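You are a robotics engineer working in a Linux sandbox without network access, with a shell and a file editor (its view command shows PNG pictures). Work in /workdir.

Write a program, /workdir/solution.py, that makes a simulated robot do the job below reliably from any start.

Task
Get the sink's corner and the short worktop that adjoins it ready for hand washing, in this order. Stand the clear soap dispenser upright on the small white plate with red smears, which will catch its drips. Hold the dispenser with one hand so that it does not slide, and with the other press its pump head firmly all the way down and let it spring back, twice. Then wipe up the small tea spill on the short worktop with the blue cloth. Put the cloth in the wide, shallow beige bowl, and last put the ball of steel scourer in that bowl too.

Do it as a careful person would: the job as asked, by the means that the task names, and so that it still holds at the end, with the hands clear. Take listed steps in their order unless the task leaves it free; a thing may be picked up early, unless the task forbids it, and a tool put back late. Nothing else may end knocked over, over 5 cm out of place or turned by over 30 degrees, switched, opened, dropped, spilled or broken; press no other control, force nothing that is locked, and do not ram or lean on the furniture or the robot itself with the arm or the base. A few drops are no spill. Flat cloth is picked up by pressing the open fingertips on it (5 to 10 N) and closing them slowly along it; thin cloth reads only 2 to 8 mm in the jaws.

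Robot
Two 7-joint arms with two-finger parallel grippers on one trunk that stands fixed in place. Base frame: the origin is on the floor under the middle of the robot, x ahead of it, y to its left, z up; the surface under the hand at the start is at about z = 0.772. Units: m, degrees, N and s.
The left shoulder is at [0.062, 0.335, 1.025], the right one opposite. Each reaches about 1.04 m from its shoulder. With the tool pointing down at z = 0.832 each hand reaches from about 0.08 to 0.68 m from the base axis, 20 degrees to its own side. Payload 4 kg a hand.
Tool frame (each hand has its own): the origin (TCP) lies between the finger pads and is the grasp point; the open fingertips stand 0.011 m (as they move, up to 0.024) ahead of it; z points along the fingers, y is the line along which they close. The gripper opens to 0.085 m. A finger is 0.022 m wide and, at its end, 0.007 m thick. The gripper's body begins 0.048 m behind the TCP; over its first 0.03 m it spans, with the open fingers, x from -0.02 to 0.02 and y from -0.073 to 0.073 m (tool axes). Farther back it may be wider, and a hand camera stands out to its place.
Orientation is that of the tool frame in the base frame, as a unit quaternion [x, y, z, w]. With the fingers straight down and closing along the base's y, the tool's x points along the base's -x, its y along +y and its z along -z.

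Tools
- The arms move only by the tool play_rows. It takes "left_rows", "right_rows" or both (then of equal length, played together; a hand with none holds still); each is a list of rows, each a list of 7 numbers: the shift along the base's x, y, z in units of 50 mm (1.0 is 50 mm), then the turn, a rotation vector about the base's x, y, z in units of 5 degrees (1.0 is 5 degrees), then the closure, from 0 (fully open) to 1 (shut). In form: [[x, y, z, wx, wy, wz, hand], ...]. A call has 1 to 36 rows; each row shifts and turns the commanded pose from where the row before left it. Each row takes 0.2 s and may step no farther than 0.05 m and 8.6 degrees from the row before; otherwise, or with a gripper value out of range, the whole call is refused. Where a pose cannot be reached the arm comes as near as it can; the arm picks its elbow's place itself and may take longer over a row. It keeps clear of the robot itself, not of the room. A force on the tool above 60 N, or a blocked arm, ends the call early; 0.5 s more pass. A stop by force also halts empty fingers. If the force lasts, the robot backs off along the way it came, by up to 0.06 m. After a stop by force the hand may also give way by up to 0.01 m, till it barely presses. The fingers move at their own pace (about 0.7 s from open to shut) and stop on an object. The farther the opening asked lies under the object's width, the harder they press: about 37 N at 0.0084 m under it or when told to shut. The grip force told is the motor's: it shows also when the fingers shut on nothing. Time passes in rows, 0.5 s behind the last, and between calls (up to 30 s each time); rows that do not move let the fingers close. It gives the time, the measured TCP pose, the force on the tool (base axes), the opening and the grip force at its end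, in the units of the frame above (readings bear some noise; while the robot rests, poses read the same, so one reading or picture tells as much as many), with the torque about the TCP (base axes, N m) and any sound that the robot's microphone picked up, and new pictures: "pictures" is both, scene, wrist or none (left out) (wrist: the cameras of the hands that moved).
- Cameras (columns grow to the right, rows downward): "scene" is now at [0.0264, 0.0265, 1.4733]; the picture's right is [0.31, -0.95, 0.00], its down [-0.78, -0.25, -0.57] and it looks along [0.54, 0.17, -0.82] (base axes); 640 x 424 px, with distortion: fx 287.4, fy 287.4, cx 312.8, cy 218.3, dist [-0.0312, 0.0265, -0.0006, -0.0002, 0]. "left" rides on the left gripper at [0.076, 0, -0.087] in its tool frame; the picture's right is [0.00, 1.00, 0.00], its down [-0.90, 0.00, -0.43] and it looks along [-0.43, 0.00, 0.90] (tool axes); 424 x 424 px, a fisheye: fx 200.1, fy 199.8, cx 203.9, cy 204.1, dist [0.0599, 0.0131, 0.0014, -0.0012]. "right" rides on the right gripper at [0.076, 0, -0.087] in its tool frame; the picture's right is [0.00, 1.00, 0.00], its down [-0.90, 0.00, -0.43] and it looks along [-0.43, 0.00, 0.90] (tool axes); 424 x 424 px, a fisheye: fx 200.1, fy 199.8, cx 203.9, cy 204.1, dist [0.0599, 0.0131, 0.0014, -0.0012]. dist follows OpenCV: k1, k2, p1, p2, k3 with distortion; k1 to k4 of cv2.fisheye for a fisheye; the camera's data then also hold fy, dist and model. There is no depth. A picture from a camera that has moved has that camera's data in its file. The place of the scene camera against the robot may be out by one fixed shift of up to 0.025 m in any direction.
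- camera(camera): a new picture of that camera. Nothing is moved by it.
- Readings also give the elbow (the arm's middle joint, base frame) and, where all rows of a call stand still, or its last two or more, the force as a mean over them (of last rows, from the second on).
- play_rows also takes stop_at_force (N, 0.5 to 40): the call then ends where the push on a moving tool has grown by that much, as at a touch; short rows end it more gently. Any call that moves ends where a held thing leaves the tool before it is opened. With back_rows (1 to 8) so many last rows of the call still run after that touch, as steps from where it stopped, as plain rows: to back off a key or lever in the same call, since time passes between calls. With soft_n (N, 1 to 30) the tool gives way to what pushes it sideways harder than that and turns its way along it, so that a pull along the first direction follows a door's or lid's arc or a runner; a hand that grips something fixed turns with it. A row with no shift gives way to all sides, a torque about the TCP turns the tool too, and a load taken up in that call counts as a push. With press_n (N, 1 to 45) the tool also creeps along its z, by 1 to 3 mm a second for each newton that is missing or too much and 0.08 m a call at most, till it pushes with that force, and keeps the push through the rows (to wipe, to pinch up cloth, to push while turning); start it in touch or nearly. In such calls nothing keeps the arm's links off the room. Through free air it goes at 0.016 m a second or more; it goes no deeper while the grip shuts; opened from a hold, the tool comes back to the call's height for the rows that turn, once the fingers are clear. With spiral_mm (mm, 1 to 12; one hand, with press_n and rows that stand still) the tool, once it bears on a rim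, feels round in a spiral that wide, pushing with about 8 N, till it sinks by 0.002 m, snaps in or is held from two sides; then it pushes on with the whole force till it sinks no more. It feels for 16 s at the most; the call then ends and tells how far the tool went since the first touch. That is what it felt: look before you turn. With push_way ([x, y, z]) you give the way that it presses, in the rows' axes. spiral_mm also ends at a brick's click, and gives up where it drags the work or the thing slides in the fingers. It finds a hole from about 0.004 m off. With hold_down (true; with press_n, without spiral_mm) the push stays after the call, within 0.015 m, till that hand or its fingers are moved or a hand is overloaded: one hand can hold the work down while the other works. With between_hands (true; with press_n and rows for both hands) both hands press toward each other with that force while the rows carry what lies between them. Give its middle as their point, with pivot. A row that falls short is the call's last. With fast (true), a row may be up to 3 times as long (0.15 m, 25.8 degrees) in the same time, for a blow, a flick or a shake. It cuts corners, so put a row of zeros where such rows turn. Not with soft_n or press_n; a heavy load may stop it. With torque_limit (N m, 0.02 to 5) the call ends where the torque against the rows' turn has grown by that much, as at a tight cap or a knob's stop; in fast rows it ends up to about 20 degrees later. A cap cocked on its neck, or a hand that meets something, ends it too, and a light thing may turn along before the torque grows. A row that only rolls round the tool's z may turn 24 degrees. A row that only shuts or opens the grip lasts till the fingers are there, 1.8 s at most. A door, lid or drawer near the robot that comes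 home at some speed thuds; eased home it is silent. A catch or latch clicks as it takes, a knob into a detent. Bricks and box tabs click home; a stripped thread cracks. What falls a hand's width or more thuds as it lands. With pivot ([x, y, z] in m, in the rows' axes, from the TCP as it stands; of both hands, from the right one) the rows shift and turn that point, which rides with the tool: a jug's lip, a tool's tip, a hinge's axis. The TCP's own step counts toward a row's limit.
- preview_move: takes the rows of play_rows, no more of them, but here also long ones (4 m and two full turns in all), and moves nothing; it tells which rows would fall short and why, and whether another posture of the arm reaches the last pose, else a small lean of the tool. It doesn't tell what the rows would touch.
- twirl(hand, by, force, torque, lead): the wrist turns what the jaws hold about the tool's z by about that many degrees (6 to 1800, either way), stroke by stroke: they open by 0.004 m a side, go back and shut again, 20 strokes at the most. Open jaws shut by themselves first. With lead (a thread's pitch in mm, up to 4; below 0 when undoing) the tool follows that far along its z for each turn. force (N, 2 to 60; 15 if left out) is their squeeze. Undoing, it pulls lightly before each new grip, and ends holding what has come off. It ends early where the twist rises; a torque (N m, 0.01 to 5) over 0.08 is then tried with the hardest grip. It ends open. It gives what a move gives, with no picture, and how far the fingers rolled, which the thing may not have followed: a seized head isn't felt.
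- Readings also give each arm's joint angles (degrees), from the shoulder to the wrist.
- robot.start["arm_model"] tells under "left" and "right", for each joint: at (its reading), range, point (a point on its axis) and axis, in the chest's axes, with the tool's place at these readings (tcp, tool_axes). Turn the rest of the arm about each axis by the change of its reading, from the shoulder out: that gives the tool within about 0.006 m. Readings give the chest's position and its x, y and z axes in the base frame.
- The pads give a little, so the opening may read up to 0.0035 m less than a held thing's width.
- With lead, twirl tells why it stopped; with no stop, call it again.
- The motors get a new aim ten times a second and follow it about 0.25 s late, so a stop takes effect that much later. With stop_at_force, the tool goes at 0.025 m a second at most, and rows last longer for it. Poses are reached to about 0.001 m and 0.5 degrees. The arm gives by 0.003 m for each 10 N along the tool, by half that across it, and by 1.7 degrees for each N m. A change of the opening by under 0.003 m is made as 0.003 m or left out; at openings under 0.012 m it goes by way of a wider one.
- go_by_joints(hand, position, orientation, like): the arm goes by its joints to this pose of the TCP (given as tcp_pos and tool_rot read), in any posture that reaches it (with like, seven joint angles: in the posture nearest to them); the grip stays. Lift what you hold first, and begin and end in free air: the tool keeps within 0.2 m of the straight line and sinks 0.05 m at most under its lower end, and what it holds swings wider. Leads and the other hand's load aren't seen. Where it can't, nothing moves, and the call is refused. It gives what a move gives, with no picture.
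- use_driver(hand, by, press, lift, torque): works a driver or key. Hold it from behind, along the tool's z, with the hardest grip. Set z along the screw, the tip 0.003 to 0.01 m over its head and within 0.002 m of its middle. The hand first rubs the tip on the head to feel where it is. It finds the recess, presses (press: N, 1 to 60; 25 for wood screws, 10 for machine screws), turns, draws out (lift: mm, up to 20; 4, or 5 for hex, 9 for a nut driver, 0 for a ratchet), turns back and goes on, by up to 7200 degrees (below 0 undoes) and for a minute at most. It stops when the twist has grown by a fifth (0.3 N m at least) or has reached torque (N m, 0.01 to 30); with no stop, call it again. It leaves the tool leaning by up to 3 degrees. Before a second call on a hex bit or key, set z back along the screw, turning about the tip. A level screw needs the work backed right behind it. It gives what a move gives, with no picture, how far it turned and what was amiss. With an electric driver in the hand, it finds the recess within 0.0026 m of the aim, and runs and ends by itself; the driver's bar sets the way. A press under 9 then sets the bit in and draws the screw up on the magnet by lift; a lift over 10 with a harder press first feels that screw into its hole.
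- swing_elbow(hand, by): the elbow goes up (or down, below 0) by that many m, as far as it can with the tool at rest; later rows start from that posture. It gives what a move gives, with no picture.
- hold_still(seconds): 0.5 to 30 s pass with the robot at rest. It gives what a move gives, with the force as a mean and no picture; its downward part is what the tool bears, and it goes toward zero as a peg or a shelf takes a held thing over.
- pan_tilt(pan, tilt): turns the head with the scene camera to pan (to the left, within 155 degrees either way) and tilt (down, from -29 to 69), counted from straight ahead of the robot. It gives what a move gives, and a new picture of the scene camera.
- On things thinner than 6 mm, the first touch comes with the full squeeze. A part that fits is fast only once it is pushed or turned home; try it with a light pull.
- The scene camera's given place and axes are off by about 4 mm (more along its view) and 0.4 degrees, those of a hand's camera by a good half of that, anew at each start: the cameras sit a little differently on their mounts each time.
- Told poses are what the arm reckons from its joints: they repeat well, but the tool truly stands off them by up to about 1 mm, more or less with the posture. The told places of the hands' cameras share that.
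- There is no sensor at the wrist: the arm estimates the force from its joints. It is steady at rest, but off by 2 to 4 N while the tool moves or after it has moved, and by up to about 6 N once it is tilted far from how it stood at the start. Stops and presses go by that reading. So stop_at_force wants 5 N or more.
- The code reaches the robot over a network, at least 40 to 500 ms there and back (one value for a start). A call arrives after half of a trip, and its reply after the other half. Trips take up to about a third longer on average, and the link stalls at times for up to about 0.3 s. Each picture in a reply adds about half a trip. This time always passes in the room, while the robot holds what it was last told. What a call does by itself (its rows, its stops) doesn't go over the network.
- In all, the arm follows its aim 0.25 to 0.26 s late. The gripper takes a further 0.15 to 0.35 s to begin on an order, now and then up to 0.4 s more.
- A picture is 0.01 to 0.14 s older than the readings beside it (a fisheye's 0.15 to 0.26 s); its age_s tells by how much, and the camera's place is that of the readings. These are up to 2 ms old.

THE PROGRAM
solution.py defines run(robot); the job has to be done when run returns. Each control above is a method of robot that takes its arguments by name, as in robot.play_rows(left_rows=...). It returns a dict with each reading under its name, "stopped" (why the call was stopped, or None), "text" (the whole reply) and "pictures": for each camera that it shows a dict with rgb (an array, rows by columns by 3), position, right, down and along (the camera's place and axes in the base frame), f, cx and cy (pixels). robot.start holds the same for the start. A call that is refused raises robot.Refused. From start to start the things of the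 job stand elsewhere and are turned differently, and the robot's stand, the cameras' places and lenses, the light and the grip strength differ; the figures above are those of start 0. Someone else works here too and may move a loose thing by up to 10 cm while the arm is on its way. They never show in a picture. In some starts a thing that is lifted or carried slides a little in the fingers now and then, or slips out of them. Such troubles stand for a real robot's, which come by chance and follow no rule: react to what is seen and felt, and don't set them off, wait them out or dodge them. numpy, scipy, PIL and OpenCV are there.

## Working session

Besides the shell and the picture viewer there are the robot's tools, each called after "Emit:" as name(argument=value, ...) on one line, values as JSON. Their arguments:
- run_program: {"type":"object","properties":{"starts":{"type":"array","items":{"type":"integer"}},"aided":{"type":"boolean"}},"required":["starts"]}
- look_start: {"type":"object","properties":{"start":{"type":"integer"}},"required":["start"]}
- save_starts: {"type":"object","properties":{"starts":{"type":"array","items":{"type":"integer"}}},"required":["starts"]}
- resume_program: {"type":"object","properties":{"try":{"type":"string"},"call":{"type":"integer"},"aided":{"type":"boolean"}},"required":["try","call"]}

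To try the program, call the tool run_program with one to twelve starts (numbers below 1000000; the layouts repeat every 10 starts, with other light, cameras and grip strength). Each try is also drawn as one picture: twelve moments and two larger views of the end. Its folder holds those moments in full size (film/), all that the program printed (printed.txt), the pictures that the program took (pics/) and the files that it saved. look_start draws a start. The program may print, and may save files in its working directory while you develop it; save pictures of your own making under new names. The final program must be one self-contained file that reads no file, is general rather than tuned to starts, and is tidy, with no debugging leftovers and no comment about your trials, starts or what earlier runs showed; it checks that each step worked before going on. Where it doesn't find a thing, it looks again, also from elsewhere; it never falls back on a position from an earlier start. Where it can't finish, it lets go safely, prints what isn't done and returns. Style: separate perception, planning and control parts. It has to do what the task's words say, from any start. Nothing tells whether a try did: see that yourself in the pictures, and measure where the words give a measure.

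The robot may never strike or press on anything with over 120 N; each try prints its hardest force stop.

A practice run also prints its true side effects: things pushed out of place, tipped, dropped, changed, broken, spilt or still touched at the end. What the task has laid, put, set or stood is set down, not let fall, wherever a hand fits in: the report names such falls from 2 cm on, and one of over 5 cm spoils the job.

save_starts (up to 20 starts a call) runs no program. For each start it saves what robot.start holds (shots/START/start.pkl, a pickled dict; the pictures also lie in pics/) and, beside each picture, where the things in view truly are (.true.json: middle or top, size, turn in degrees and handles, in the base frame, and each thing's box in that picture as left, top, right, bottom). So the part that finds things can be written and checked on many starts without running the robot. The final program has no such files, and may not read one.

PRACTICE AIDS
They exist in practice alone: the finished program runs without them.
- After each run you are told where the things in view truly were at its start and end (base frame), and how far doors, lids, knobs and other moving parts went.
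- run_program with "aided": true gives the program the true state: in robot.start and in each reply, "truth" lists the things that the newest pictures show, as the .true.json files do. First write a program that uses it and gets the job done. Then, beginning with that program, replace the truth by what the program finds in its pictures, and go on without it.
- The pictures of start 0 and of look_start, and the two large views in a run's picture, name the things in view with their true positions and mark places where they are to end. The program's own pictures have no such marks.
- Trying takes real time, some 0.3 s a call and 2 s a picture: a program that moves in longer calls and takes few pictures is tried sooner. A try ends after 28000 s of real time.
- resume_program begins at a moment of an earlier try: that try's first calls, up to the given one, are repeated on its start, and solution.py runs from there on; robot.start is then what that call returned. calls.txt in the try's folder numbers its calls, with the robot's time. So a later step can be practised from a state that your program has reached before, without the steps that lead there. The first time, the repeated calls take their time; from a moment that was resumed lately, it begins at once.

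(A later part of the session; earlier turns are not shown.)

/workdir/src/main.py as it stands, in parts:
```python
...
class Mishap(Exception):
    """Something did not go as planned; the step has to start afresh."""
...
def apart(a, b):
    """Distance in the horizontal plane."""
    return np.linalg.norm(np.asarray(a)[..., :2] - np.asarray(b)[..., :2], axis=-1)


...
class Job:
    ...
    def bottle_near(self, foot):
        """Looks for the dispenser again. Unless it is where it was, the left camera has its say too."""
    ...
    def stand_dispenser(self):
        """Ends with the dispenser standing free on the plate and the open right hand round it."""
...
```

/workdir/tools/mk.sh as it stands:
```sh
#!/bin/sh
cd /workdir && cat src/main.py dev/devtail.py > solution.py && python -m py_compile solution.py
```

```bash
cd /workdir && sed -n 1,520p src/main.py
```

```text
"""Get the sink's corner and the short worktop ready for hand washing.

The right hand stands the soap dispenser on the plate and holds it. The left hand works the pump, wipes up
the tea and puts the cloth and the scourer in the bowl. Everything is found in the hand cameras' pictures,
and looked for again on the way to it. Units are metres, degrees and newtons, in the base frame.
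"""
import math
from collections import namedtuple
from functools import cached_property
from itertools import chain

import cv2
import numpy as np
from scipy.spatial.transform import Rotation

# ---------------------------------------------------------------------------------------------------------
# Sizes and geometry
# ---------------------------------------------------------------------------------------------------------

WORKTOP = 0.900
PLATE_RADIUS, PLATE_RIM, PLATE_FLOOR = 0.100, WORKTOP + 0.020, WORKTOP + 0.006
BOWL_RADIUS, BOWL_RIM, BOWL_FLOOR = 0.115, WORKTOP + 0.045, WORKTOP + 0.009
PLATE_WELL, BOWL_WELL = 0.060, 0.075  # the radii inside their rims
BOTTLE_RADIUS, BOTTLE_HEIGHT, PUMP_TRAVEL = 0.032, 0.1625, 0.009
FINGERTIP = 0.024  # how far the shut fingertips stand ahead of the TCP
UP = np.array([0.0, 0.0, 1.0])

Pose = namedtuple("Pose", "position rotation")


class Mishap(Exception):
    """Something did not go as planned; the step has to start afresh."""


def bearing(degrees):
    angle = np.radians(degrees)
    return np.stack([np.cos(angle), np.sin(angle), np.zeros_like(angle)], -1)


def wrap(degrees):
    return (degrees + 180.0) % 360.0 - 180.0


def at_height(point, z):
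    return np.array([point[0], point[1], z])


def apart(a, b):
    """Distance in the horizontal plane."""
    return np.linalg.norm(np.asarray(a)[..., :2] - np.asarray(b)[..., :2], axis=-1)


def span(half, step):
    count = round(half / step)
    return np.arange(-count, count + 1) * step


def grid(*axes):
    return np.stack(np.meshgrid(*axes, indexing="ij"), -1).reshape(-1, len(axes))


# ---------------------------------------------------------------------------------------------------------
# Perception
# ---------------------------------------------------------------------------------------------------------

class View:
    """One picture of a hand camera, with the model of its fisheye lens."""

    ZOOM = 2
    MOUNT_PLACE = np.array([0.076, 0.0, -0.087])
    MOUNT_AXES = np.array([[0.0, 1.0, 0.0], [-0.9, 0.0, -0.43], [-0.43, 0.0, 0.9]])

    def __init__(self, picture, opening):
        self.rgb = np.asarray(picture["rgb"])
        self.origin = np.array(picture["position"], float)
        self.axes = np.array([picture["right"], picture["down"], picture["along"]], float)
        self.focal = np.array([picture["f"], picture["fy"]])
        self.centre = np.array([picture["cx"], picture["cy"]])
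        self.lens = np.array(picture["dist"], float)
        self.opening = opening
        self._blurred = {}

    def _pixels(self, rays):
        off_axis = np.hypot(rays[..., 0], rays[..., 1]) + 1e-12
        angle = np.minimum(np.arctan2(off_axis, rays[..., 2]), 1.6)
        bent = angle * np.polyval([*self.lens[::-1], 1.0], angle * angle)
        return rays[..., :2] * (bent / off_axis)[..., None] * self.focal + self.centre

    def project(self, points):
        return self._pixels((points - self.origin) @ self.axes.T)

    def pixels_per_metre(self, point):
        return self.focal[0] / np.linalg.norm(point - self.origin)

    @cached_property
    def grey_warmth(self):
        """How much more red than blue a grey thing looks, told by the gripper's body at the picture's foot."""
        column, row = np.rint(self.centre + (0.0, 0.88) * self.focal).astype(int)
        body = self.rgb[row - 15:row + 15, column - 45:column + 45] + 6.0
        return np.median(np.log(body[..., 0] / body[..., 2]))

    @cached_property
    def usable(self):
        """The pixels that show the room, not the rim of the lens or the camera's own gripper."""
        mask = np.zeros(self.rgb.shape[:2], np.uint8)
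        mask[3:int(self.centre[1] + 0.32 * self.focal[1]), 3:-3] = 1
        rows, columns = np.indices(mask.shape)
        mask[np.hypot(columns - self.centre[0], rows - self.centre[1]) > 1.17 * self.focal[0]] = 0
        half = self.opening / 2
        tip = 0.026 - 0.26 * half
        for side in (-1, 1):
            for x, thickness, z in ((0.012, 0.012, (-0.03, tip)), (0.02, 0.034, (-0.05, tip - 0.038))):
                box = grid((-x, x), (side * (half - 0.002), side * (half + thickness)), z)
                corners = self._pixels((box - self.MOUNT_PLACE) @ self.MOUNT_AXES.T)
                cv2.fillConvexPoly(mask, cv2.convexHull(corners.astype(np.int32)), 0)
        return mask

    @cached_property
    def _edges(self):
        """Edge directions as doubled angles, so that dark-to-light and light-to-dark count alike."""
        zoom = dict(dsize=None, fx=self.ZOOM, fy=self.ZOOM)
        grey = cv2.resize(np.log(self.rgb.astype(np.float32).mean(2) + 12), interpolation=cv2.INTER_CUBIC, **zoom)
        grey = cv2.GaussianBlur(grey, (0, 0), 0.6 * self.ZOOM)
        usable = cv2.resize(self.usable, interpolation=cv2.INTER_NEAREST, **zoom)
        gx, gy = cv2.Scharr(grey, -1, 1, 0), cv2.Scharr(grey, -1, 0, 1)
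        power = gx * gx + gy * gy
        weight = usable / (power + 12 * max(np.median(power[usable > 0]), 0.015))
        return np.dstack([(gx * gx - gy * gy) * weight, 2 * gx * gy * weight]).astype(np.float32)

    def edge_support(self, points, tangents, blur):
        """For each point of a line in space: from 1 (an edge runs along it) to -1 (an edge runs across it)."""
        blur = round(blur, 1)
        if blur not in self._blurred:
            self._blurred[blur] = cv2.GaussianBlur(self._edges, (0, 0), blur * self.ZOOM)
        field = self._blurred[blur]
        pixels = self.project(points)
        dx, dy = np.moveaxis(self.project(points + 0.001 * tangents) - pixels, -1, 0)
        column, row = np.moveaxis(np.rint((pixels + 0.5) * self.ZOOM - 0.5).astype(int), -1, 0)
        edge = field[row.clip(0, field.shape[0] - 1), column.clip(0, field.shape[1] - 1)]
        return (edge[..., 0] * (dy * dy - dx * dx) - edge[..., 1] * 2 * dx * dy) / (dx * dx + dy * dy + 1e-12)


def flank(profile, count):
    """Evenly spaced rows of (radius, height, their slopes) along a profile of (radius, height) corners."""
    corners = np.array(profile)
    lengths = np.r_[0, np.cumsum(np.linalg.norm(np.diff(corners, axis=0), axis=1))]
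    marks = (np.arange(count) + 0.5) / count * lengths[-1]
    before, here, after = (np.stack([np.interp(marks + d, lengths, c) for c in corners.T], -1)
                           for d in (-0.002, 0, 0.002))
    return np.hstack([here, (after - before) / np.linalg.norm(after - before, axis=1, keepdims=True)])


def arc(radius, height, angles):
    """Rows of (radius, height, angle from the side that faces the camera) on a level circle."""
    return np.array([(radius, height, angle) for angle in angles])


class Outline:
    """The outline of an upright round thing, in parts that all have to be seen for a good score."""

    def __init__(self, flanks, arcs):
        flanks, arcs = [np.vstack(part) for part in flanks], [np.vstack(part) for part in arcs]
        sizes = [len(part) for part in flanks + flanks + arcs]
        self.flanks, self.arcs = np.vstack(flanks), np.vstack(arcs)
        self.part_means = np.repeat(np.eye(len(sizes)) / sizes, sizes, axis=0)

    def _lines(self, feet, eye):
        x, y, rise = np.hsplit(eye - feet, 3)
        facing = np.degrees(np.arctan2(y, x))
        r, z, dr, dz = self.flanks.T
        grazing = np.degrees(np.arccos(np.clip((r + dr / dz * (rise - z)) / (np.hypot(x, y) + 1e-9), -1, 1)))
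        points, tangents = [], []
        for side in (-1, 1):
            out = bearing(facing + side * grazing)
            points.append(out * r[:, None] + UP * z[:, None])
            tangents.append(out * dr[:, None] + UP * dz[:, None])
        r, z, angle = self.arcs.T
        points.append(bearing(facing + angle) * r[:, None] + UP * z[:, None])
        tangents.append(bearing(facing + angle + 90))
        return feet[:, None] + np.concatenate(points, 1), np.concatenate(tangents, 1)

    def scores(self, view, feet, blur):
        parts = np.vstack([view.edge_support(*self._lines(some, view.origin), blur) @ self.part_means
                           for some in np.array_split(feet, 1 + len(feet) // 2000)])
        return np.exp(np.log(parts.clip(0) + 0.05).mean(1)) - 0.05

    def fit(self, view, foot, reach, below=0.002, above=0.002):
        """The best place for the foot near a guess, and its score."""
        scale = view.pixels_per_metre(foot + 0.12 * UP)
        coarse = grid(span(reach, 0.002), span(reach, 0.002), np.arange(-below, above + 1e-6, 0.001))
        fine = grid(span(0.002, 0.0005), span(0.002, 0.0005), span(0.0008, 0.0004))
        for shifts, blur in ((coarse, 0.0008 * scale), (fine, 0.0004 * scale)):
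            scores = self.scores(view, foot + shifts, max(0.6, blur))
            foot = foot + shifts[scores.argmax()]
        return foot, scores.max()


SHOULDER = [(0.0305, 0.094), (0.0295, 0.100), (0.0270, 0.108), (0.0195, 0.116)]
COLLAR = flank([(0.0148, 0.124), (0.0148, 0.140)], 5)
TUBE = flank([(0.0061, 0.097), (0.0061, 0.115)], 3)
STEM = flank([(0.0042, 0.146), (0.0042, 0.152)], 1)
NECK = flank([(0.0064, 0.1545), (0.0064, 0.1585)], 2)
NOZZLE = flank([(0.011, 0.159), (0.027, 0.159), (0.034, 0.156)], 12)
COLLAR_FOOT = arc(0.0148, 0.1234, range(-60, 61, 20))
COLLAR_TOP = arc(0.0134, 0.1413, (-50, -30, 30, 50))
HEAD_FRONT = [arc(0.0064, 0.1537, (-30, 0, 30)), arc(0.0098, 0.1603, (-45, -15, 15, 45))]

WHOLE_BOTTLE = Outline(
    flanks=[[flank([(0.031, 0.02)] + SHOULDER, 11)], [COLLAR, TUBE, STEM, NECK]],
    arcs=[[COLLAR_FOOT, COLLAR_TOP, arc(0.0105, 0.161, (-30, 30, 150, 210))],
          [arc(0.028, 0.0, (-50, 0, 50)), arc(0.031, 0.0636, (-60, -30, 0, 30, 60))],
          [arc(0.031, 0.0636, (120, 150, 210, 240))]])
BOTTLE_IN_HAND = Outline(flanks=[[flank(SHOULDER, 5), TUBE], [COLLAR, STEM]], arcs=[[COLLAR_FOOT], [COLLAR_TOP]])
PUMP_HEAD = Outline(flanks=[[NECK]], arcs=[[part] for part in HEAD_FRONT])


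def find_bottle(view, around, reach, plate):
    """The middle of the dispenser's foot, standing upright on the worktop or on the plate, or None."""
    feet = at_height(around, WORKTOP) + grid(span(reach, 0.003), span(reach, 0.003), [0])
    feet[apart(feet, plate) < PLATE_RADIUS - BOTTLE_RADIUS, 2] = PLATE_FLOOR
    feet = feet[apart(feet, view.origin) > 0.05]
    blur = max(1.0, 0.0012 * view.pixels_per_metre(at_height(around, WORKTOP + 0.1)))
    scores = WHOLE_BOTTLE.scores(view, feet, blur)
    fits = []
    for _ in range(6):
        peak = feet[scores.argmax()]
        scores[apart(feet, peak) < 0.025] = -1
        fits.append((*WHOLE_BOTTLE.fit(view, peak, 0.006), peak[2]))
    foot, score, floor = max(fits, key=lambda fit: fit[1])
    rival = max((other_score for other, other_score, _ in fits if apart(other, foot) > 0.04), default=0)
    return at_height(foot, floor) if score > max(0.11, 1.3 * rival) else None


def find_bottle_in_hand(view, expected):
    """The foot of the dispenser that stands or hangs between the camera's own fingers, or None."""
    foot, score = BOTTLE_IN_HAND.fit(view, expected, 0.008, below=0.040, above=0.008)
    return foot if score > 0.12 else None


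def pump_depth(view, foot):
    """How far the pump head is pushed down."""
    depths = np.arange(-0.003, PUMP_TRAVEL + 0.003, 0.00025)
    return depths[PUMP_HEAD.scores(view, foot - depths[:, None] * UP, 1.0).argmax()]


class NozzleVotes:
    """What all pictures so far say about the direction of the dispenser's nozzle."""

    STEP = 3.0
    AZIMUTHS = np.arange(0, 360, STEP)

    def __init__(self):
        self.votes = np.zeros(len(self.AZIMUTHS))

    def add(self, view, foot):
        foot, score = WHOLE_BOTTLE.fit(view, foot, 0.008, 0.003, 0.003)
        if score < 0.15:
            return
        r, z, dr, dz = NOZZLE.T
        out = bearing(self.AZIMUTHS)[:, None]
        along = out * dr[:, None] + UP * dz[:, None]
        tries = []
        for shift in grid(span(0.0008, 0.0008), span(0.0008, 0.0008)) @ view.axes[:2]:
            middle = foot + shift + out * r[:, None] + UP * z[:, None]
            sight = middle - view.origin
            across = np.cross(along, sight / np.linalg.norm(sight, axis=-1, keepdims=True))
            length_seen = np.linalg.norm(across, axis=-1) + 1e-9
            across *= 0.003 / length_seen[..., None]
            sides = [(view.edge_support(middle + side * across, along, 0.6) * length_seen).mean(1) for side in (-1, 1)]
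            tries.append(0.3 * np.mean(sides, 0) + 0.7 * np.min(sides, 0))
        self.votes += np.max(tries, 0)

    def turn(self, degrees):
        self.votes = np.roll(self.votes, round(degrees / self.STEP))

    @property
    def azimuth(self):
        return self.AZIMUTHS[self.votes.argmax()]

    @property
    def sure(self):
        others = self.votes[np.abs(wrap(self.AZIMUTHS - self.azimuth)) > 30]
        return self.votes.max() > max(0.3, 1.5 * others.max())


class TopView:
    """A picture redrawn as a level plane seen from above, with colours relative to the bare worktop."""

    CELL = 0.002
    XY = np.array([0.16, -0.45]) + CELL * np.moveaxis(np.indices((380, 600)), 0, 2)

    def __init__(self, view, height):
        points = np.dstack([self.XY, np.full(self.XY.shape[:2], height)])
        columns, rows = np.moveaxis(view.project(points).astype(np.float32), 2, 0)
        sight = points - view.origin
        steep = -sight[..., 2] > 0.3 * np.linalg.norm(sight, axis=-1)
        self.seen = steep & (cv2.remap(view.usable, columns, rows, cv2.INTER_NEAREST) > 0)
        light = np.log(cv2.remap(view.rgb, columns, rows, cv2.INTER_LINEAR).astype(np.float32) + 6)
        tone = np.dstack([light[..., 0] - light[..., 1], light[..., 2] - light[..., 1], light.mean(2)])
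        greyish = np.abs(tone[..., 0] - tone[..., 1] - view.grey_warmth - 0.1) < 0.25
        greyish &= self.seen & (np.abs(self.XY[..., 0] - 0.55) < 0.25)
        if greyish.any():
            tone -= np.median(tone[greyish], 0)
        tone *= self.seen[..., None]
        self.red, self.blue = np.moveaxis(cv2.GaussianBlur(tone[..., :2], (0, 0), 0.8), 2, 0)
        self.bright = tone[..., 2]
        self.warmth = self.red - self.blue
        self.is_blue = self.warmth < -0.4
        self.is_beige = (self.warmth > 0.22) & (self.blue < -0.13) & (self.red > -0.06)

    def within(self, centre, radius):
        return apart(self.XY, centre) < radius

    def best(self, scores):
        cell = np.unravel_index(scores.argmax(), scores.shape)
        return self.XY[cell], scores[cell]

    def ring_mean(self, values, inner, outer):
        """For each cell, the mean of the values that lie between two distances from it."""
        distance = np.hypot(*np.meshgrid(span(outer, self.CELL), span(outer, self.CELL)))
        kernel = ((distance >= inner) & (distance <= outer)).astype(np.float32)
        return cv2.filter2D(values.astype(np.float32), -1, kernel / kernel.sum(), borderType=cv2.BORDER_CONSTANT)

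    def grown(self, mask, by):
        size = 2 * round(by / self.CELL) + 1
        return cv2.dilate(mask.astype(np.uint8), cv2.getStructuringElement(cv2.MORPH_ELLIPSE, (size, size))) > 0

    def blobs(self, mask, least_area, most_area):
        """The connected parts of a mask that have a fitting area, largest first."""
        _, labels, stats, _ = cv2.connectedComponentsWithStats(mask.astype(np.uint8))
        areas = stats[:, cv2.CC_STAT_AREA] * self.CELL ** 2
        return [labels == i for i in np.argsort(-areas) if i > 0 and least_area <= areas[i] <= most_area]


def fit_rim(view, centres, radius, height):
    """The middle of the level circle, near one of the centres, that the edges follow best; or None."""
    angles = np.arange(0, 360, 6.0)
    for blur in (1.4, 0.8):
        points = np.column_stack([centres, np.full(len(centres), height)])[:, None] + radius * bearing(angles)
        scores = view.edge_support(points, bearing(angles + 90), blur).mean(1)
        best = centres[scores.argmax()]
        centres = best + grid(span(0.006, 0.001), span(0.006, 0.001))
    return best if scores.max() > 0.25 else None


def find_plate(view):
    """The middle of the pale thing that has red smears and a round rim of the plate's size, or None."""
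    top = TopView(view, PLATE_RIM)
    smears = (top.red > 0.04) & (top.blue > -2 * top.red) & (top.bright > -0.5)
    pale = top.seen & ~top.is_beige & (top.bright > -0.15)
    likely = top.grown(top.ring_mean(smears, 0, 0.06) > 0.003, 0.02) & (top.ring_mean(pale, 0, 0.08) > 0.5)
    centres = top.XY[::3, ::3][likely[::3, ::3]]
    return fit_rim(view, centres, PLATE_RADIUS, PLATE_RIM) if len(centres) else None


def find_bowl(view):
    """The middle of the wide beige disc, or None."""
    top = TopView(view, BOWL_RIM)
    beige = np.where(top.is_beige, 1, -1) * (top.seen & ~top.is_blue)
    inside = top.ring_mean(beige, BOWL_RADIUS - 0.02, BOWL_RADIUS)
    outside = top.ring_mean(beige, BOWL_RADIUS, BOWL_RADIUS + 0.02)
    centre, score = top.best((inside - outside) / 2)
    return centre if score > 0.22 else None


def find_cloth(view, floor=WORKTOP):
    """The points that the blue cloth covers, or None."""
    top = TopView(view, floor + 0.008)
    blobs = top.blobs(top.is_blue, 0.002, 0.03)
    return top.XY[blobs[0]] if blobs else None


def find_spill(view, plate):
    """The points of the small tan puddle with bare worktop all round it, not on the plate's sink side, or None."""
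    top = TopView(view, WORKTOP)
    bare = top.seen & (np.abs(top.warmth) < 0.12) & (np.abs(top.bright) < 0.45)
    tan = (top.warmth > 0.14) & (top.blue < -0.08) & (top.XY[..., 1] > plate[1] - PLATE_RADIUS)
    for blob in top.blobs(tan, 0.0004, 0.01):
        around = top.grown(blob, 0.014) & ~top.grown(blob, 0.006)
        if bare[around].mean() > 0.68 and np.median(top.red[blob]) < -0.7 * np.median(top.blue[blob]):
            return top.XY[blob]
    return None


def find_traces(view, spill, dishes):
    """The points near the former spill that still show tea; None if the place itself is hidden."""
    top = TopView(view, WORKTOP)
    clear = top.seen & ~top.grown(top.is_blue, 0.006)
    for dish in dishes:
        clear &= ~top.within(dish.centre, dish.radius + 0.015)
    if clear[top.within(spill, 0.035)].mean() < 0.6:
        return None
    clear &= top.within(spill, 0.085)
    tea = clear & (top.warmth > np.median(top.warmth[clear]) + 0.06) & (top.blue < np.median(top.blue[clear]) - 0.03)
    return top.XY[np.any(top.blobs(tea, 0.00001, 1.0) + [np.zeros_like(tea)], 0)]


def find_scourer(view, plate, floor):
    """The middle of the small patch of strong texture that has no direction, or None."""
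    top = TopView(view, floor + 0.013)
    gx, gy = np.gradient(cv2.GaussianBlur(top.bright, (0, 0), 0.7))
    weight = ~top.grown(~top.seen, 0.006) / (gx * gx + gy * gy + 0.06 ** 2)
    xx, yy, xy = (top.ring_mean(product * weight, 0, 0.009) for product in (gx * gx, gy * gy, gx * gy))
    grain = xx + yy - np.hypot(xx - yy, 2 * xy)
    scores = top.ring_mean(grain, 0, 0.024) - 2 * top.ring_mean(grain, 0.045, 0.065)
    centre, score = top.best(scores * ~top.within(plate, PLATE_RADIUS))
    if score < 0.27:
        return None
    return top.XY[top.within(centre, 0.045) & (grain > 0.4 * grain[top.within(centre, 0.02)].mean())].mean(0)


# ---------------------------------------------------------------------------------------------------------
# Planning
# ---------------------------------------------------------------------------------------------------------

GRASP_HEIGHT, GRASP_DEPTH, GRASP_PITCH = 0.062, 0.004, 10.0
FOREHAND = 0.31  # from the wrist to the TCP
WRIST_LIMIT = 0.57  # the right wrist stays short of this x, clear of the taps and of what lies by them
OVER_BOTTLE = PLATE_FLOOR + BOTTLE_HEIGHT + 0.05
LEFT_SHOULDER = np.array([0.062, 0.335])
GRIPPER_BALLS = np.array([(0, y, z, r) for side in (-1, 1) for y, z, r in
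                          ((side * 0.045, 0.005, 0.012), (side * 0.055, -0.03, 0.02), (side * 0.05, -0.065, 0.028))]
                         + [(0.076, 0, -0.095, 0.03), (0, 0, -0.14, 0.05)])

Obstacle = namedtuple("Obstacle", "centre radius top")


def side_frame(heading, pitch):
    """Fingers along the heading and pitched down, closing level, with the camera on top."""
    along = bearing(heading) * math.cos(math.radians(pitch)) - UP * math.sin(math.radians(pitch))
    across = bearing(heading - 90)
    return np.column_stack([np.cross(across, along), across, along])


def down_frame(yaw, lean=0.0):
    """Fingers down and leaning out along the yaw, with the camera on the near side."""
    return Rotation.from_euler("ZY", [yaw, -lean], degrees=True).as_matrix() @ np.diag([-1.0, 1.0, -1.0])


RIGHT_POSTURE = [-45, 25, -20, 95, -35, 95, 120]
RIGHT_LOOKOUTS = [Pose(np.array(place), side_frame(heading, pitch)) for place, heading, pitch in (
    ((0.46, -0.42, 1.14), 75, 35), ((0.46, -0.34, 1.16), 85, 45), ((0.43, -0.42, 1.15), 55, 45))]
LEFT_LOOKOUTS = [Pose(np.array(place), down_frame(yaw, lean)) for place, yaw, lean in (
    ((0.44, 0.14, 1.18), 10, 0), ((0.60, 0.11, 1.13), 5, 22), ((0.50, 0.02, 1.17), 0, 5),
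    ((0.44, 0.32, 1.17), 35, 0), ((0.64, 0.20, 1.12), 15, 22), ((0.64, 0.0, 1.12), 0, 22))]


def side_grasp(foot, heading, back=0.0, rise=0.0, pitch=GRASP_PITCH):
    """The pose that holds the dispenser from the side, or one on the way there."""
    along = side_frame(heading, GRASP_PITCH)[:, 2]
    return Pose(foot + (GRASP_HEIGHT + rise) * UP + (GRASP_DEPTH - back) * along, side_frame(heading, pitch))


def held_foot(pose):
    """Where the dispenser's foot is when it is held as planned."""
    return pose.position - GRASP_HEIGHT * UP - GRASP_DEPTH * pose.rotation[:, 2]


def headings_at(foot, back):
    """The headings that keep the right wrist clear of the room, easiest first."""
    easiest = math.degrees(math.acos(np.clip((foot[0] - 0.46) / 0.3, -0.4, 0.9)))
    options = [easiest + 5 * step for step in sorted(range(-5, 6), key=abs)]
    return [h for h in options if max(foot[0] - d * bearing(h)[0] for d in (FOREHAND, FOREHAND + back)) < WRIST_LIMIT]


def nozzle_stroke(azimuth, lowest, highest):
    """From which heading to which the dispenser is to be turned, so that its nozzle points away from the hand."""
    error = wrap(azimuth - (lowest + highest) / 2)
    if abs(error) <= 35:
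        return None
    turn = min(abs(error) - 15, highest - lowest)
    return (highest, highest - turn) if error > 0 else (lowest, lowest + turn)


def easy_yaw(point):
    """The yaw of the left hand at which its wrist has room to turn either way."""
    dx, dy = point[:2] - LEFT_SHOULDER
    return math.degrees(math.atan2(dy, dx)) + 35


def surface_height(point, plate, bowl):
    """The height of what lies under a point: the worktop or one of the dishes."""
    return max(np.interp(apart(point, plate), (PLATE_WELL, PLATE_RADIUS), (PLATE_FLOOR, PLATE_RIM), right=WORKTOP),
               np.interp(apart(point, bowl), (BOWL_WELL / 2, BOWL_WELL, BOWL_RADIUS),
                         (BOWL_FLOOR, BOWL_RIM - 0.008, BOWL_RIM), right=WORKTOP))


def clearance(pose, obstacles):
    """The least level gap between the gripper and the obstacles that rise as high as it."""
    centres, radii = pose.position + GRIPPER_BALLS[:, :3] @ pose.rotation.T, GRIPPER_BALLS[:, 3]
    gaps = [(apart(centres, o.centre) - o.radius - radii)[centres[:, 2] - radii < o.top] for o in obstacles]
    return np.concatenate(gaps + [[1.0]]).min()


def down_frames(point, yaws, leans, obstacles):
    """Ways for the left hand to come down on a point: in the given order, but those with room first."""
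    frames = [down_frame(yaw, lean) for lean in leans for yaw in yaws]
    return sorted(frames, key=lambda frame: -min(clearance(Pose(point, frame), obstacles), 0.01))


def cloth_yaws(cells):
    """Yaws that close the fingers along one of the cloth's edges, then any other."""
    easy = easy_yaw(cells.mean(0))
    edge = cv2.minAreaRect(cells.astype(np.float32))[2]
    first = (edge - easy + 20) % 90 + easy - 20
    return [first, first + 90, easy, easy + 45]


def route(start, goal, bottle):
    """Poses from start to goal: straight, or over the dispenser if it stands in the way."""
    line = np.linspace(start.position, goal.position, 30)
    if bottle is None or not ((apart(line, bottle) < 0.15) & (line[:, 2] < OVER_BOTTLE - 0.01)).any():
        return [goal]
    return [Pose(at_height(p.position, max(p.position[2], OVER_BOTTLE)), p.rotation) for p in (start, goal)] + [goal]


def wiping_path(cells, yaw, dishes):
    """Points a centimetre apart along lanes that go to and fro over the cells and keep off the dishes."""
    axes = bearing(np.array([yaw, yaw + 90]))[:, :2]
    (back, right), (front, left) = (cells @ axes.T).min(0), (cells @ axes.T).max(0)
```

```bash
cd /workdir && sed -n 520,1110p src/main.py
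```

```text
    (back, right), (front, left) = (cells @ axes.T).min(0), (cells @ axes.T).max(0)
    half = max((left - right) / 2 - 0.008, 0.008)
    corners = []
    for i, lane in enumerate((left + right) / 2 + np.linspace(half, -half, 1 + math.ceil(half / 0.011))):
        corners += [(front + 0.025, lane), (back - 0.025, lane)][::-1 if i % 2 else 1]
    corners = np.array(corners) @ axes
    path = np.vstack([corners[:1]] + [np.linspace(a, b, 1 + math.ceil(apart(a, b) / 0.01))[1:]
                                      for a, b in zip(corners, corners[1:])])
    for dish in dishes:
        distance = apart(path, dish.centre)[:, None] + 1e-9
        path = dish.centre + (path - dish.centre) * np.maximum(1, (dish.radius + 0.035) / distance)
    return path


# ---------------------------------------------------------------------------------------------------------
# Control
# ---------------------------------------------------------------------------------------------------------

class Hand:
    """One arm with its gripper and its camera."""

    ROW_SHIFT, ROW_TURN, MOST_ROWS = 0.05, 5.0, 36

    def __init__(self, robot, side):
        self.robot, self.side = robot, side
        self.readings = robot.start
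        self.closure = 0.0

    @property
    def pose(self):
        return Pose(np.array(self.readings[f"{self.side}_tcp_pos"], float),
                    Rotation.from_quat(self.readings[f"{self.side}_tool_rot"]).as_matrix())

    @property
    def opening(self):
        return self.readings[f"{self.side}_width"]

    @property
    def push(self):
        """How hard the hand bears down."""
        return self.readings[f"{self.side}_contact_force"][2]

    @property
    def holding(self):
        return self.closure == 1 and self.opening > 0.001

    def look(self):
        return View(self.robot.camera(camera=self.side)["pictures"][self.side], self.opening)

    def _row(self, shift=(0, 0, 0), turn=(0, 0, 0), closure=None):
        return [*(float(s) / self.ROW_SHIFT for s in shift), *(float(t) / self.ROW_TURN for t in turn),
                float(self.closure if closure is None else closure)]

    @staticmethod
    def _difference(start, goal):
        return (goal.position - start.position,
                Rotation.from_matrix(goal.rotation @ start.rotation.T).as_rotvec(degrees=True))

    def _play(self, rows, **options):
        """Plays the rows. Only a guarded move may end early."""
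        for first in range(0, len(rows), self.MOST_ROWS):
            part = {f"{self.side}_rows": rows[first:first + self.MOST_ROWS]}
            self.readings = self.robot.play_rows(**part, pictures="none", **options)
            if self.readings["stopped"]:
                if "stop_at_force" in options:
                    return
                raise Mishap(f"the {self.side} hand was stopped: {self.readings['stopped']}")

    def _rows_to(self, goal, step):
        shift, turn = self._difference(self.pose, goal)
        count = max(1, math.ceil(np.linalg.norm(shift) / step), math.ceil(np.linalg.norm(turn) / 7.5))
        return [self._row(shift / count, turn / count)] * count

    def _is_at(self, goal, distance, angle):
        shift, turn = self._difference(self.pose, goal)
        return np.linalg.norm(shift) < distance and np.linalg.norm(turn) < angle

    def can_reach(self, poses):
        rows = [self._row(*self._difference(a, b)) for a, b in zip([self.pose] + poses, poses)]
        return f"{self.side} hand would fall short" not in self.robot.preview_move(**{f"{self.side}_rows": rows})

    def move(self, goal, step=0.04):
        """Goes straight to a pose. After a press the arm's aim lies off its pose, so the rest is made up for."""
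        for _ in range(3):
            if self._is_at(goal, 0.0015, 1.0):
                return
            self._play(self._rows_to(goal, step) + [self._row()])
        if not self._is_at(goal, 0.005, 3.0):
            raise Mishap(f"the {self.side} hand does not reach {goal.position.round(2)}")

    def shift(self, by, step=0.04):
        self.move(Pose(self.pose.position + by, self.pose.rotation), step)

    def change_posture(self, goal, joints):
        self.readings = self.robot.go_by_joints(
            hand=self.side, position=goal.position.tolist(),
            orientation=Rotation.from_matrix(goal.rotation).as_quat().tolist(), like=joints)

    def creep(self, position, step=0.004):
        """Goes slowly to a position, or till the hand or what it holds touches something."""
        self._play(self._rows_to(Pose(position, self.pose.rotation), step), stop_at_force=8)

    def grip(self, closure):
        if closure != self.closure:
            self.closure = closure
            self._play([self._row()])

    def press(self, force, rows):
        self._play([self._row()] * rows, press_n=force, push_way=[0, 0, -1])

    def pinch(self, force):
        """Presses the open fingertips on cloth and closes them slowly along it."""
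        closures = [self.closure] * 8 + list(np.linspace(self.closure, 1, 8)) + [1, 1]
        self.closure = 1.0
        self._play([self._row(closure=c) for c in closures], press_n=force, push_way=[0, 0, -1])

    def rub(self, path, force):
        """Bears down where it stands and follows a level path from there."""
        steps = [self._row((dx, dy, 0)) for dx, dy in np.diff(path, axis=0)]
        self._play([self._row()] * 5 + steps, press_n=force, push_way=[0, 0, -1])


# ---------------------------------------------------------------------------------------------------------
# The job
# ---------------------------------------------------------------------------------------------------------

class Job:
    """The steps of the job. Each looks first and checks its result, so it can start afresh after a mishap."""

    BOTTLE_APPROACH = [(0.14, 0.11, 25), (0.16, 0.03, GRASP_PITCH), (0.08, 0.0, GRASP_PITCH)]
    BOTTLE_CARRY, CLOTH_CARRY, SCOURER_CARRY = PLATE_RIM + 0.013, BOWL_RIM + 0.06, BOWL_RIM + 0.04

    def __init__(self, robot):
        self.left, self.right = Hand(robot, "left"), Hand(robot, "right")
        self.plate = self.bottle = self.bowl = self.spill = None
        self.heading = None  # of the right hand, while its fingers are round the dispenser
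        self.nozzle = NozzleVotes()
        self.presses = 0

    # ---- looking for things and getting about

    @property
    def dishes(self):
        return [Obstacle(self.plate, PLATE_RADIUS, PLATE_RIM), Obstacle(self.bowl, BOWL_RADIUS, BOWL_RIM)]

    def obstacles_round(self, point):
        return ([dish for dish in self.dishes if apart(point, dish.centre) > dish.radius]
                + [Obstacle(self.bottle, BOTTLE_RADIUS + 0.005, self.bottle[2] + BOTTLE_HEIGHT)])

    def resting_point(self, points):
        """The point of the worktop or of a dish under the middle of the points."""
        middle = np.reshape(points, (-1, 2)).mean(0)
        return at_height(middle, surface_height(middle, self.plate, self.bowl))

    def travel(self, goal):
        for pose in route(self.left.pose, goal, self.bottle):
            self.left.move(pose)

    def search(self, name, find, first=0):
        """Looks from one of the left hand's lookouts after the other."""
        for lookout in LEFT_LOOKOUTS[first:] + LEFT_LOOKOUTS[:first]:
            self.travel(lookout)
            found = find(self.left.look())
            if found is not None:
                return found
        raise Mishap(f"the {name} is not to be seen")

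    def reachable_frame(self, point, frames, backs):
        for frame in frames:
            if self.left.can_reach([Pose(point - back * frame[:, 2], frame) for back in (*backs, 0)]):
                return frame
        raise Mishap(f"the left hand does not reach {point.round(2)}")

    def home_in(self, name, find, found, rise, frames_for, backs):
        """Nears a thing with the left hand in stages, and starts over whenever it is seen elsewhere.

        find gives the thing's middle or the points that it covers. Returns the pose that far over its middle.
        """
        for _ in range(6):
            point = self.resting_point(found) + rise * UP
            frame = self.reachable_frame(point, frames_for(found, point), backs)
            for back in backs:
                self.travel(Pose(point - back * frame[:, 2], frame))
                found = find(self.left.look())
                if found is None or apart(self.resting_point(found), point) > 0.018:
                    break
                point = self.resting_point(found) + rise * UP
            else:
                return Pose(point, frame)
            self.left.move(Pose(point - backs[0] * frame[:, 2], frame))
            if found is None:
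                found = self.search(name, find)
        raise Mishap(f"the {name} does not stay in one place")

    def take_up_lookouts(self):
        self.right.change_posture(RIGHT_LOOKOUTS[0], RIGHT_POSTURE)
        self.right.move(RIGHT_LOOKOUTS[0])
        self.travel(LEFT_LOOKOUTS[0])

    # ---- finding and gripping the dispenser

    def search_bottle(self):
        self.nozzle = NozzleVotes()
        for hand, lookouts in ((self.right, RIGHT_LOOKOUTS), (self.left, LEFT_LOOKOUTS)):
            for lookout in lookouts:
                hand.move(lookout)
                view = hand.look()
                foot = find_bottle(view, (0.55, -0.15), 0.30, self.plate)
                if foot is not None:
                    self.nozzle.add(view, foot)
                    return foot
        raise Mishap("the dispenser is not to be seen standing")

    def views_from_above(self, foot):
        """Looks down on the dispenser with the left camera, from one side after the other."""
        for dx, dy in ((0.0, 0.08), (0.11, 0.09), (0.07, 0.13), (-0.08, 0.10)):
            point = at_height(foot + (dx, dy, 0), OVER_BOTTLE + 0.01)
            pose = Pose(point, down_frame(easy_yaw(point), 8))
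            if self.left.can_reach([pose]):
                self.left.move(pose)
                yield self.left.look()

    def bottle_near(self, foot):
        """Looks for the dispenser again. Unless it is where it was, the left camera has its say too."""
        seen = None
        for view in chain([self.right.look()], self.views_from_above(foot)):
            found = find_bottle(view, foot, 0.13, self.plate)
            if found is None:
                continue
            if any(apart(found, before) < 0.015 for before in (foot, seen) if before is not None):
                self.nozzle.add(view, found)
                return found
            seen = found
        return seen

    def reachable_heading(self, foot, stages):
        for heading in headings_at(foot, max((stage[0] for stage in stages), default=0)):
            if self.right.can_reach([side_grasp(foot, heading, *stage) for stage in stages + [()]]):
                return heading
        raise Mishap(f"the right hand does not reach {foot.round(2)}")

    def reach_round_bottle(self):
        """Brings the open right hand round the dispenser, and starts over whenever it is seen elsewhere."""
        foot = self.search_bottle()
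        for _ in range(6):
            heading = self.reachable_heading(foot, self.BOTTLE_APPROACH)
            for stage in self.BOTTLE_APPROACH:
                self.right.move(side_grasp(foot, heading, *stage))
                seen = self.bottle_near(foot)
                if seen is None or apart(seen, foot) > 0.015:
                    break
                foot = seen
            else:
                self.bottle, self.heading = foot, heading
                self.right.move(side_grasp(foot, heading), step=0.015)
                return
            for back in self.BOTTLE_APPROACH[:self.BOTTLE_APPROACH.index(stage)][::-1]:
                self.right.move(side_grasp(foot, heading, *back))
            self.nozzle = NozzleVotes()
            foot = self.search_bottle() if seen is None else seen
        raise Mishap("the dispenser does not stay in one place")

    def bottle_in_hand(self):
        """Where the foot of the dispenser between the right fingers is, by the right camera or else the left."""
        expected = held_foot(self.right.pose)
        for view in chain([self.right.look()], self.views_from_above(expected)):
            foot = find_bottle_in_hand(view, expected)
            if foot is not None:
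                return foot
        raise Mishap("the dispenser is not between the fingers")

    def grip_bottle(self):
        self.right.grip(1.0)
        if abs(self.right.opening - 2 * BOTTLE_RADIUS) > 0.006:
            raise Mishap("the fingers have not closed on the dispenser")

    # ---- standing it on the plate

    def swing(self, foot, heading):
        """Turns the right hand about the dispenser's axis in short arcs, and the dispenser too if it is held."""
        if self.right.holding:
            self.nozzle.turn(heading - self.heading)
        for between in np.linspace(self.heading, heading, 1 + max(1, math.ceil(abs(heading - self.heading) / 40)))[1:]:
            self.right.move(side_grasp(foot, between), step=0.015)
        self.heading = heading

    def set_bottle_down(self, floor, slid=0.0):
        down = side_grasp(at_height(self.bottle, floor + slid), self.heading)
        self.right.move(Pose(down.position + 0.003 * UP, down.rotation), step=0.008)
        self.right.creep(down.position, step=0.001)
        self.right.grip(0.0)
        self.bottle = at_height(self.bottle, floor)

    def carry_bottle_to_plate(self):
        """Carries it just over the rim in short stages, and measures after each how far it has slid down."""
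        def hang():
            return self.right.pose.position[2] - self.bottle_in_hand()[2]

        first_hang, allowed_for = hang(), 0.0
        goal_heading = self.reachable_heading(at_height(self.plate, PLATE_FLOOR), [])
        self.swing(at_height(self.bottle, self.BOTTLE_CARRY), self.heading)
        for _ in range(25):
            slid = hang() - first_hang
            if apart(self.bottle, self.plate) < 0.006:
                self.plate = self.search("plate", find_plate)
                if apart(self.bottle, self.plate) < 0.012:
                    self.set_bottle_down(PLATE_FLOOR, slid)
                    return
            gap = apart(self.bottle, self.plate)
            if slid > 0.012 and not PLATE_WELL - BOTTLE_RADIUS < gap < PLATE_RADIUS + BOTTLE_RADIUS + 0.01:
                self.set_bottle_down(PLATE_FLOOR if gap < PLATE_RADIUS else WORKTOP, slid)
                raise Mishap("the dispenser has slid down in the fingers")
            if slid - allowed_for > 0.003:
                allowed_for, share = slid, 0.0
            else:
                share = 1.0 if gap < 0.05 else max(0.035, gap - PLATE_RADIUS - BOTTLE_RADIUS - 0.015) / gap
            self.bottle = self.bottle + share * (at_height(self.plate, self.bottle[2]) - self.bottle)
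            self.swing(at_height(self.bottle, self.BOTTLE_CARRY + allowed_for),
                       self.heading + share * (goal_heading - self.heading))
        raise Mishap("the dispenser does not get to the plate")

    def aim_nozzle(self):
        """Turns the dispenser stroke by stroke till its drips would fall on the plate, not on the holding hand."""
        headings = [h for h in headings_at(self.bottle, 0) if self.right.can_reach([side_grasp(self.bottle, h)])]
        lowest, highest = min(headings + [self.heading]), max(headings + [self.heading])
        for _ in range(9):
            self.swing(self.bottle, (lowest + highest) / 2)
            for view in self.views_from_above(self.bottle):
                self.nozzle.add(view, self.bottle)
                if self.nozzle.sure:
                    break
            stroke = nozzle_stroke(self.nozzle.azimuth, lowest, highest)
            if stroke is None:
                return
            self.swing(self.bottle, stroke[0])
            self.grip_bottle()
            self.swing(self.bottle + 0.003 * UP, self.heading)
            self.swing(self.bottle + 0.003 * UP, stroke[1])
            self.set_bottle_down(PLATE_FLOOR)
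            self.bottle = at_height(self.bottle_in_hand(), PLATE_FLOOR)

    def stand_dispenser(self):
        """Ends with the dispenser standing free on the plate and the open right hand round it."""
        self.plate = self.search("plate", find_plate)
        self.reach_round_bottle()
        self.bottle_in_hand()
        self.plate = self.search("plate", find_plate)
        if apart(self.bottle, self.plate) > 0.025:
            self.grip_bottle()
            self.carry_bottle_to_plate()
        self.bottle = at_height(self.bottle_in_hand(), PLATE_FLOOR)
        if self.presses < 2:
            self.aim_nozzle()
        self.plate = self.search("plate", find_plate)
        if apart(self.bottle_in_hand(), self.plate) > 0.035:
            raise Mishap("the dispenser is not in the middle of the plate")

    # ---- the pump

    def pump_twice(self):
        """Counts a press when the head has sunk by its whole travel, as felt by the left hand or as seen."""
        if self.heading is None:
            self.stand_dispenser()
        self.grip_bottle()
        foot = self.bottle_in_hand()
        at_rest = pump_depth(self.right.look(), foot)
        self.bottle = at_height(foot, PLATE_FLOOR)
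        head = self.bottle + BOTTLE_HEIGHT * UP
        yaw = easy_yaw(head) + 8
        frame = self.reachable_frame(head + FINGERTIP * UP, down_frames(head, [yaw, yaw + 20], [8, 16, 24], []), [0.05])
        above, just_above = (Pose(head + gap * UP - FINGERTIP * frame[:, 2], frame) for gap in (0.05, 0.008))
        self.left.grip(1.0)
        self.left.move(above)
        while self.presses < 2:
            self.left.move(just_above, step=0.015)
            self.left.press(24, rows=12)
            sunk = just_above.position[2] - 0.008 - self.left.pose.position[2]
            felt = self.left.push > 16 and abs(sunk - PUMP_TRAVEL) < 0.004
            if not felt and pump_depth(self.right.look(), foot) - at_rest < PUMP_TRAVEL - 0.0015:
                raise Mishap("the pump head did not go all the way down")
            self.presses += 1
            self.left.move(above, step=0.015)
            if all(pump_depth(self.right.look(), foot) - at_rest > 0.003 for _ in range(4)):
                raise Mishap("the pump head did not spring back")

    def leave_dispenser_standing(self):
        """Takes both hands away and sees that the dispenser stands on the plate; else stands it there again."""
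        self.back_off()
        self.plate = self.search("plate", find_plate)
        self.bottle = self.bottle_near(self.bottle)
        if self.bottle is None or apart(self.bottle, self.plate) > 0.045:
            self.stand_dispenser()
            raise Mishap("the dispenser had to be stood on the plate again")

    # ---- the cloth and the spill

    def look_at_dishes(self):
        self.bowl = self.search("bowl", find_bowl)
        self.plate = self.search("plate", find_plate)

    def still_holding(self, name):
        if not self.left.holding:
            raise Mishap(f"the {name} is not in the fingers")

    def take_cloth(self):
        def frames_for(cells, point):
            return down_frames(point - 0.01 * UP, cloth_yaws(cells), [0, 10, 20], self.obstacles_round(point))

        cells = self.search("cloth", find_cloth)
        self.left.grip(0.47)
        grasp = self.home_in("cloth", find_cloth, cells, 0.03, frames_for, [0.11, 0.06])
        self.left.move(Pose(grasp.position - 0.03 * grasp.rotation[:, 2], grasp.rotation), step=0.015)
        self.left.creep(grasp.position)
        self.left.pinch(7)
        self.left.move(Pose(at_height(grasp.position, self.CLOTH_CARRY), grasp.rotation), step=0.015)
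        self.still_holding("cloth")

    def wipe_once(self, cells):
        yaw = easy_yaw(cells.mean(0)) + 5
        path = wiping_path(cells, yaw, self.dishes)
        start = at_height(path[0], WORKTOP + FINGERTIP + 0.009)
        frame = down_frame(yaw)
        self.travel(Pose(at_height(start, self.CLOTH_CARRY), frame))
        self.still_holding("cloth")
        self.left.move(Pose(start, frame), step=0.015)
        self.left.rub(path, 7)
        self.left.move(Pose(at_height(path[-1], self.CLOTH_CARRY), frame), step=0.02)
        self.still_holding("cloth")

    def traces_left(self):
        """Looks at the place of the spill from beyond it, where the hanging cloth does not hide it."""
        centre = self.spill.mean(0)
        for beyond, rise in ((0.11, 0.01), (0.13, 0.08)):
            yaw = easy_yaw(centre) + 15
            self.travel(Pose(at_height(centre, self.CLOTH_CARRY + rise) + beyond * bearing(yaw), down_frame(yaw)))
            self.still_holding("cloth")
            traces = find_traces(self.left.look(), centre, self.dishes)
            if traces is not None:
                return traces
        raise Mishap("the place of the spill is hidden")

    def wipe_spill(self):
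        """Goes over the whole spill twice, then over whatever is still to be seen of it."""
        self.look_at_dishes()
        if self.spill is None:
            self.spill = self.search("spill", lambda view: find_spill(view, self.plate))
        if not self.left.holding:
            self.take_cloth()
        traces = self.traces_left()
        for done in range(6):
            self.wipe_once(np.vstack([self.spill, traces]) if done < 2 else traces)
            traces = self.traces_left()
            if done > 0 and len(traces) == 0:
                return
        print("A mark near the spill does not come off with the cloth.")

    # ---- the scourer and the bowl

    def locate_scourer(self, view):
        """Finds it on the worktop, or at the height of the dish that it seems to lie on."""
        centre = find_scourer(view, self.plate, WORKTOP)
        if centre is not None and self.resting_point(centre)[2] > WORKTOP:
            return find_scourer(view, self.plate, self.resting_point(centre)[2])
        return centre

    def take_scourer(self):
        def frames_for(_, point):
            yaws = [max(easy_yaw(point) - 12, 0) + more for more in (0, 30, 60, 90)]
            lean = np.clip(150 * (point[0] - 0.55), 0, 22)
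            return down_frames(point, yaws, [lean, lean + 10], self.obstacles_round(point))

        self.left.grip(0.0)
        centre = self.search("scourer", self.locate_scourer, first=1)
        grasp = self.home_in("scourer", self.locate_scourer, centre, 0.026, frames_for, [0.11, 0.05])
        along = grasp.rotation[:, 2]
        point = grasp.position - 0.013 * at_height(along, 0)
        self.left.move(Pose(point - 0.025 * along, grasp.rotation), step=0.012)
        self.left.creep(point)
        self.left.grip(1.0)
        if not 0.03 < self.left.opening < 0.07:
            self.left.grip(0.0)
            raise Mishap("the fingers have not closed on the scourer")
        lifted = at_height(point - 0.06 * along, max(self.SCOURER_CARRY, point[2] + 0.015))
        self.left.move(Pose(lifted, grasp.rotation), step=0.015)
        self.still_holding("scourer")

    def over_bowl(self, z):
        """Brings the left hand over the bowl's middle, wherever that is by now, and returns the look from there."""
        for _ in range(6):
            point = at_height(self.bowl, z)
            frames = [down_frame(easy_yaw(point) + more) for more in (0, 20, 40)]
            self.travel(Pose(point, self.reachable_frame(point, frames, [])))
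            view = self.left.look()
            seen = find_bowl(view)
            self.bowl = self.search("bowl", find_bowl) if seen is None else seen
            if seen is not None and apart(seen, point) < 0.018:
                return view
        raise Mishap("the bowl does not stay in one place")

    def cloth_in_bowl(self):
        cells = find_cloth(self.over_bowl(BOWL_RIM + 0.15), BOWL_FLOOR)
        return cells is not None and np.percentile(apart(cells, self.bowl), 98) < BOWL_RADIUS - 0.005

    def scourer_in_bowl(self):
        centre = find_scourer(self.over_bowl(BOWL_RIM + 0.15), self.plate, BOWL_FLOOR + 0.005)
        return centre is not None and apart(centre, self.bowl) < BOWL_WELL - 0.01

    def put_in_bowl(self, name, take, lies_inside, carry, lowest, release):
        if not self.left.holding:
            if lies_inside():
                return
            take()
        self.over_bowl(carry)
        self.still_holding(name)
        frame = self.left.pose.rotation
        self.left.move(Pose(at_height(self.bowl, carry), frame))
        self.left.move(Pose(at_height(self.bowl, lowest + 0.015), frame), step=0.015)
        self.left.creep(at_height(self.bowl, lowest), step=0.003)
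        self.left.grip(release)
        self.left.move(Pose(at_height(self.bowl, carry), frame), step=0.02)
        if not lies_inside():
            raise Mishap(f"the {name} does not lie inside the bowl")

    def put_cloth_in_bowl(self):
        self.put_in_bowl("cloth", self.take_cloth, self.cloth_in_bowl, self.CLOTH_CARRY,
                         lowest=BOWL_FLOOR + FINGERTIP + 0.008, release=0.4)

    def put_scourer_in_bowl(self):
        self.put_in_bowl("scourer", self.take_scourer, self.scourer_in_bowl, self.SCOURER_CARRY,
                         lowest=BOWL_FLOOR + 0.028, release=0.1)

    # ---- clearing the hands

    def back_off(self):
        """Takes both hands to their lookouts. The dispenser is set down first; cloth or scourer stay in the hand."""
        here = self.left.pose
        self.left.move(Pose(at_height(here.position, max(here.position[2], OVER_BOTTLE)), here.rotation), step=0.02)
        self.left.move(LEFT_LOOKOUTS[0])
        if not self.left.holding:
            self.left.grip(0.0)
        if self.right.holding and held_foot(self.right.pose)[2] > PLATE_FLOOR + 0.002:
            self.right.creep(at_height(self.right.pose.position, WORKTOP + GRASP_HEIGHT), step=0.002)
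        self.right.grip(0.0)
        if self.heading is not None:
            self.heading = None
            self.right.shift(-0.11 * self.right.pose.rotation[:, 2], step=0.02)
        here = self.right.pose
        self.right.move(Pose(at_height(here.position, max(here.position[2], OVER_BOTTLE)), here.rotation))
        self.right.move(RIGHT_LOOKOUTS[0])

    def let_go(self):
        """Sets down what the left hand still holds, under its lookout."""
        if self.left.holding:
            self.left.creep(at_height(self.left.pose.position, WORKTOP + FINGERTIP + 0.002))
            self.left.grip(0.0)
            self.back_off()


def run(robot):
    job = Job(robot)

    def worked(name, action):
        try:
            action()
            return True
        except (Mishap, robot.Refused) as mishap:
            print(f"A try to {name} ended early: {mishap}.")
            return False

    steps = [("get the hands ready", job.take_up_lookouts),
             ("stand the dispenser on the plate", job.stand_dispenser),
             ("press the pump twice", job.pump_twice),
             ("let go of the dispenser", job.leave_dispenser_standing),
             ("wipe up the spill", job.wipe_spill),
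             ("put the cloth in the bowl", job.put_cloth_in_bowl),
             ("put the scourer in the bowl", job.put_scourer_in_bowl),
             ("leave all in place with the hands clear", job.leave_dispenser_standing)]
    failures = 0
    while steps and failures < 6:
        if worked(*steps[0]):
            steps, failures = steps[1:], 0
        else:
            failures += 1
            worked("back off", job.back_off)
    worked("let go", job.let_go)
    print("Not done: " + "; ".join(name for name, _ in steps) + "." if steps else "The job is done.")
```

```bash
cd /workdir && python - <<'E'
s=open('src/main.py').read()
old='''        self.bottle = self.bottle_near(self.bottle)
        if self.bottle is None or apart(self.bottle, self.plate) > 0.045:
            self.stand_dispenser()
            raise Mishap("the dispenser had to be stood on the plate again")
'''
new='''        seen = self.bottle_near(self.bottle)
        if seen is None or apart(seen, self.plate) > 0.045:
            self.stand_dispenser()
            raise Mishap("the dispenser had to be stood on the plate again")
        self.bottle = seen
'''
assert old in s
open('src/main.py','w').write(s.replace(old,new))
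E
sh tools/mk.sh && cat tools/audit.py && cat tools/ends.py && df -h /workdir && du -sh runs
```

```text
import sys,re,glob
for run in sys.argv[1:]:
    L=open(run+'/log.txt').read().splitlines()
    print('==',run)
    out=[]
    tr=[l.split('find_traces')[1].strip().split('@')[0].replace('cells','') for l in L if 'find_traces' in l]
    w=[re.search(r'w (\S+)',l).group(1) for l in L if "press_n': 7" in l]
    pr=[re.search(r'\} \[.*?, .*?, (.*?)\].*F \[.*, (.*?)\] q',l).groups() for l in L if "press_n': 24" in l]
    print(' traces',tr,'clothw',w[0] if w else None,w[-1] if w else None,'press',pr,'strokes',sum('nozzle_stroke (' in l for l in L))
    for l in L:
        if 'MISHAP' in l or ('None' in l and 'find_plate' not in l and 'nozzle_stroke' not in l) or 'stopped' in l or 'Traceback' in l: print('  ',re.sub(r' q \[.*?\]','',l)[:200])
    print('  plateNone',sum('find_plate None' in l for l in L),'of',sum('find_plate' in l for l in L))
import sys,glob
from PIL import Image,ImageDraw
out=sys.argv[1]; runs=sys.argv[2:]
ims=[]
for r in runs:
    f=sorted(glob.glob(r+'/film/*'))
    f=[x for x in f if x.endswith(('png','jpg'))]
    im=Image.open(f[11] if len(f)>11 else f[-1]).convert('RGB'); im=im.crop((110,90,560,300)); ImageDraw.Draw(im).text((4,4),r.split('/')[-1],fill=(255,255,0)); ims.append(im)
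w,h=ims[0].size; n=3
S=Image.new('RGB',(w*n,h*((len(ims)+n-1)//n)))
for i,im in enumerate(ims): S.paste(im,((i%n)*w,(i//n)*h))
S.save(out)
Filesystem      Size  Used Avail Use% Mounted on
/dev/vda        252G  3.2G   78G   4% /
1.5G	runs
```

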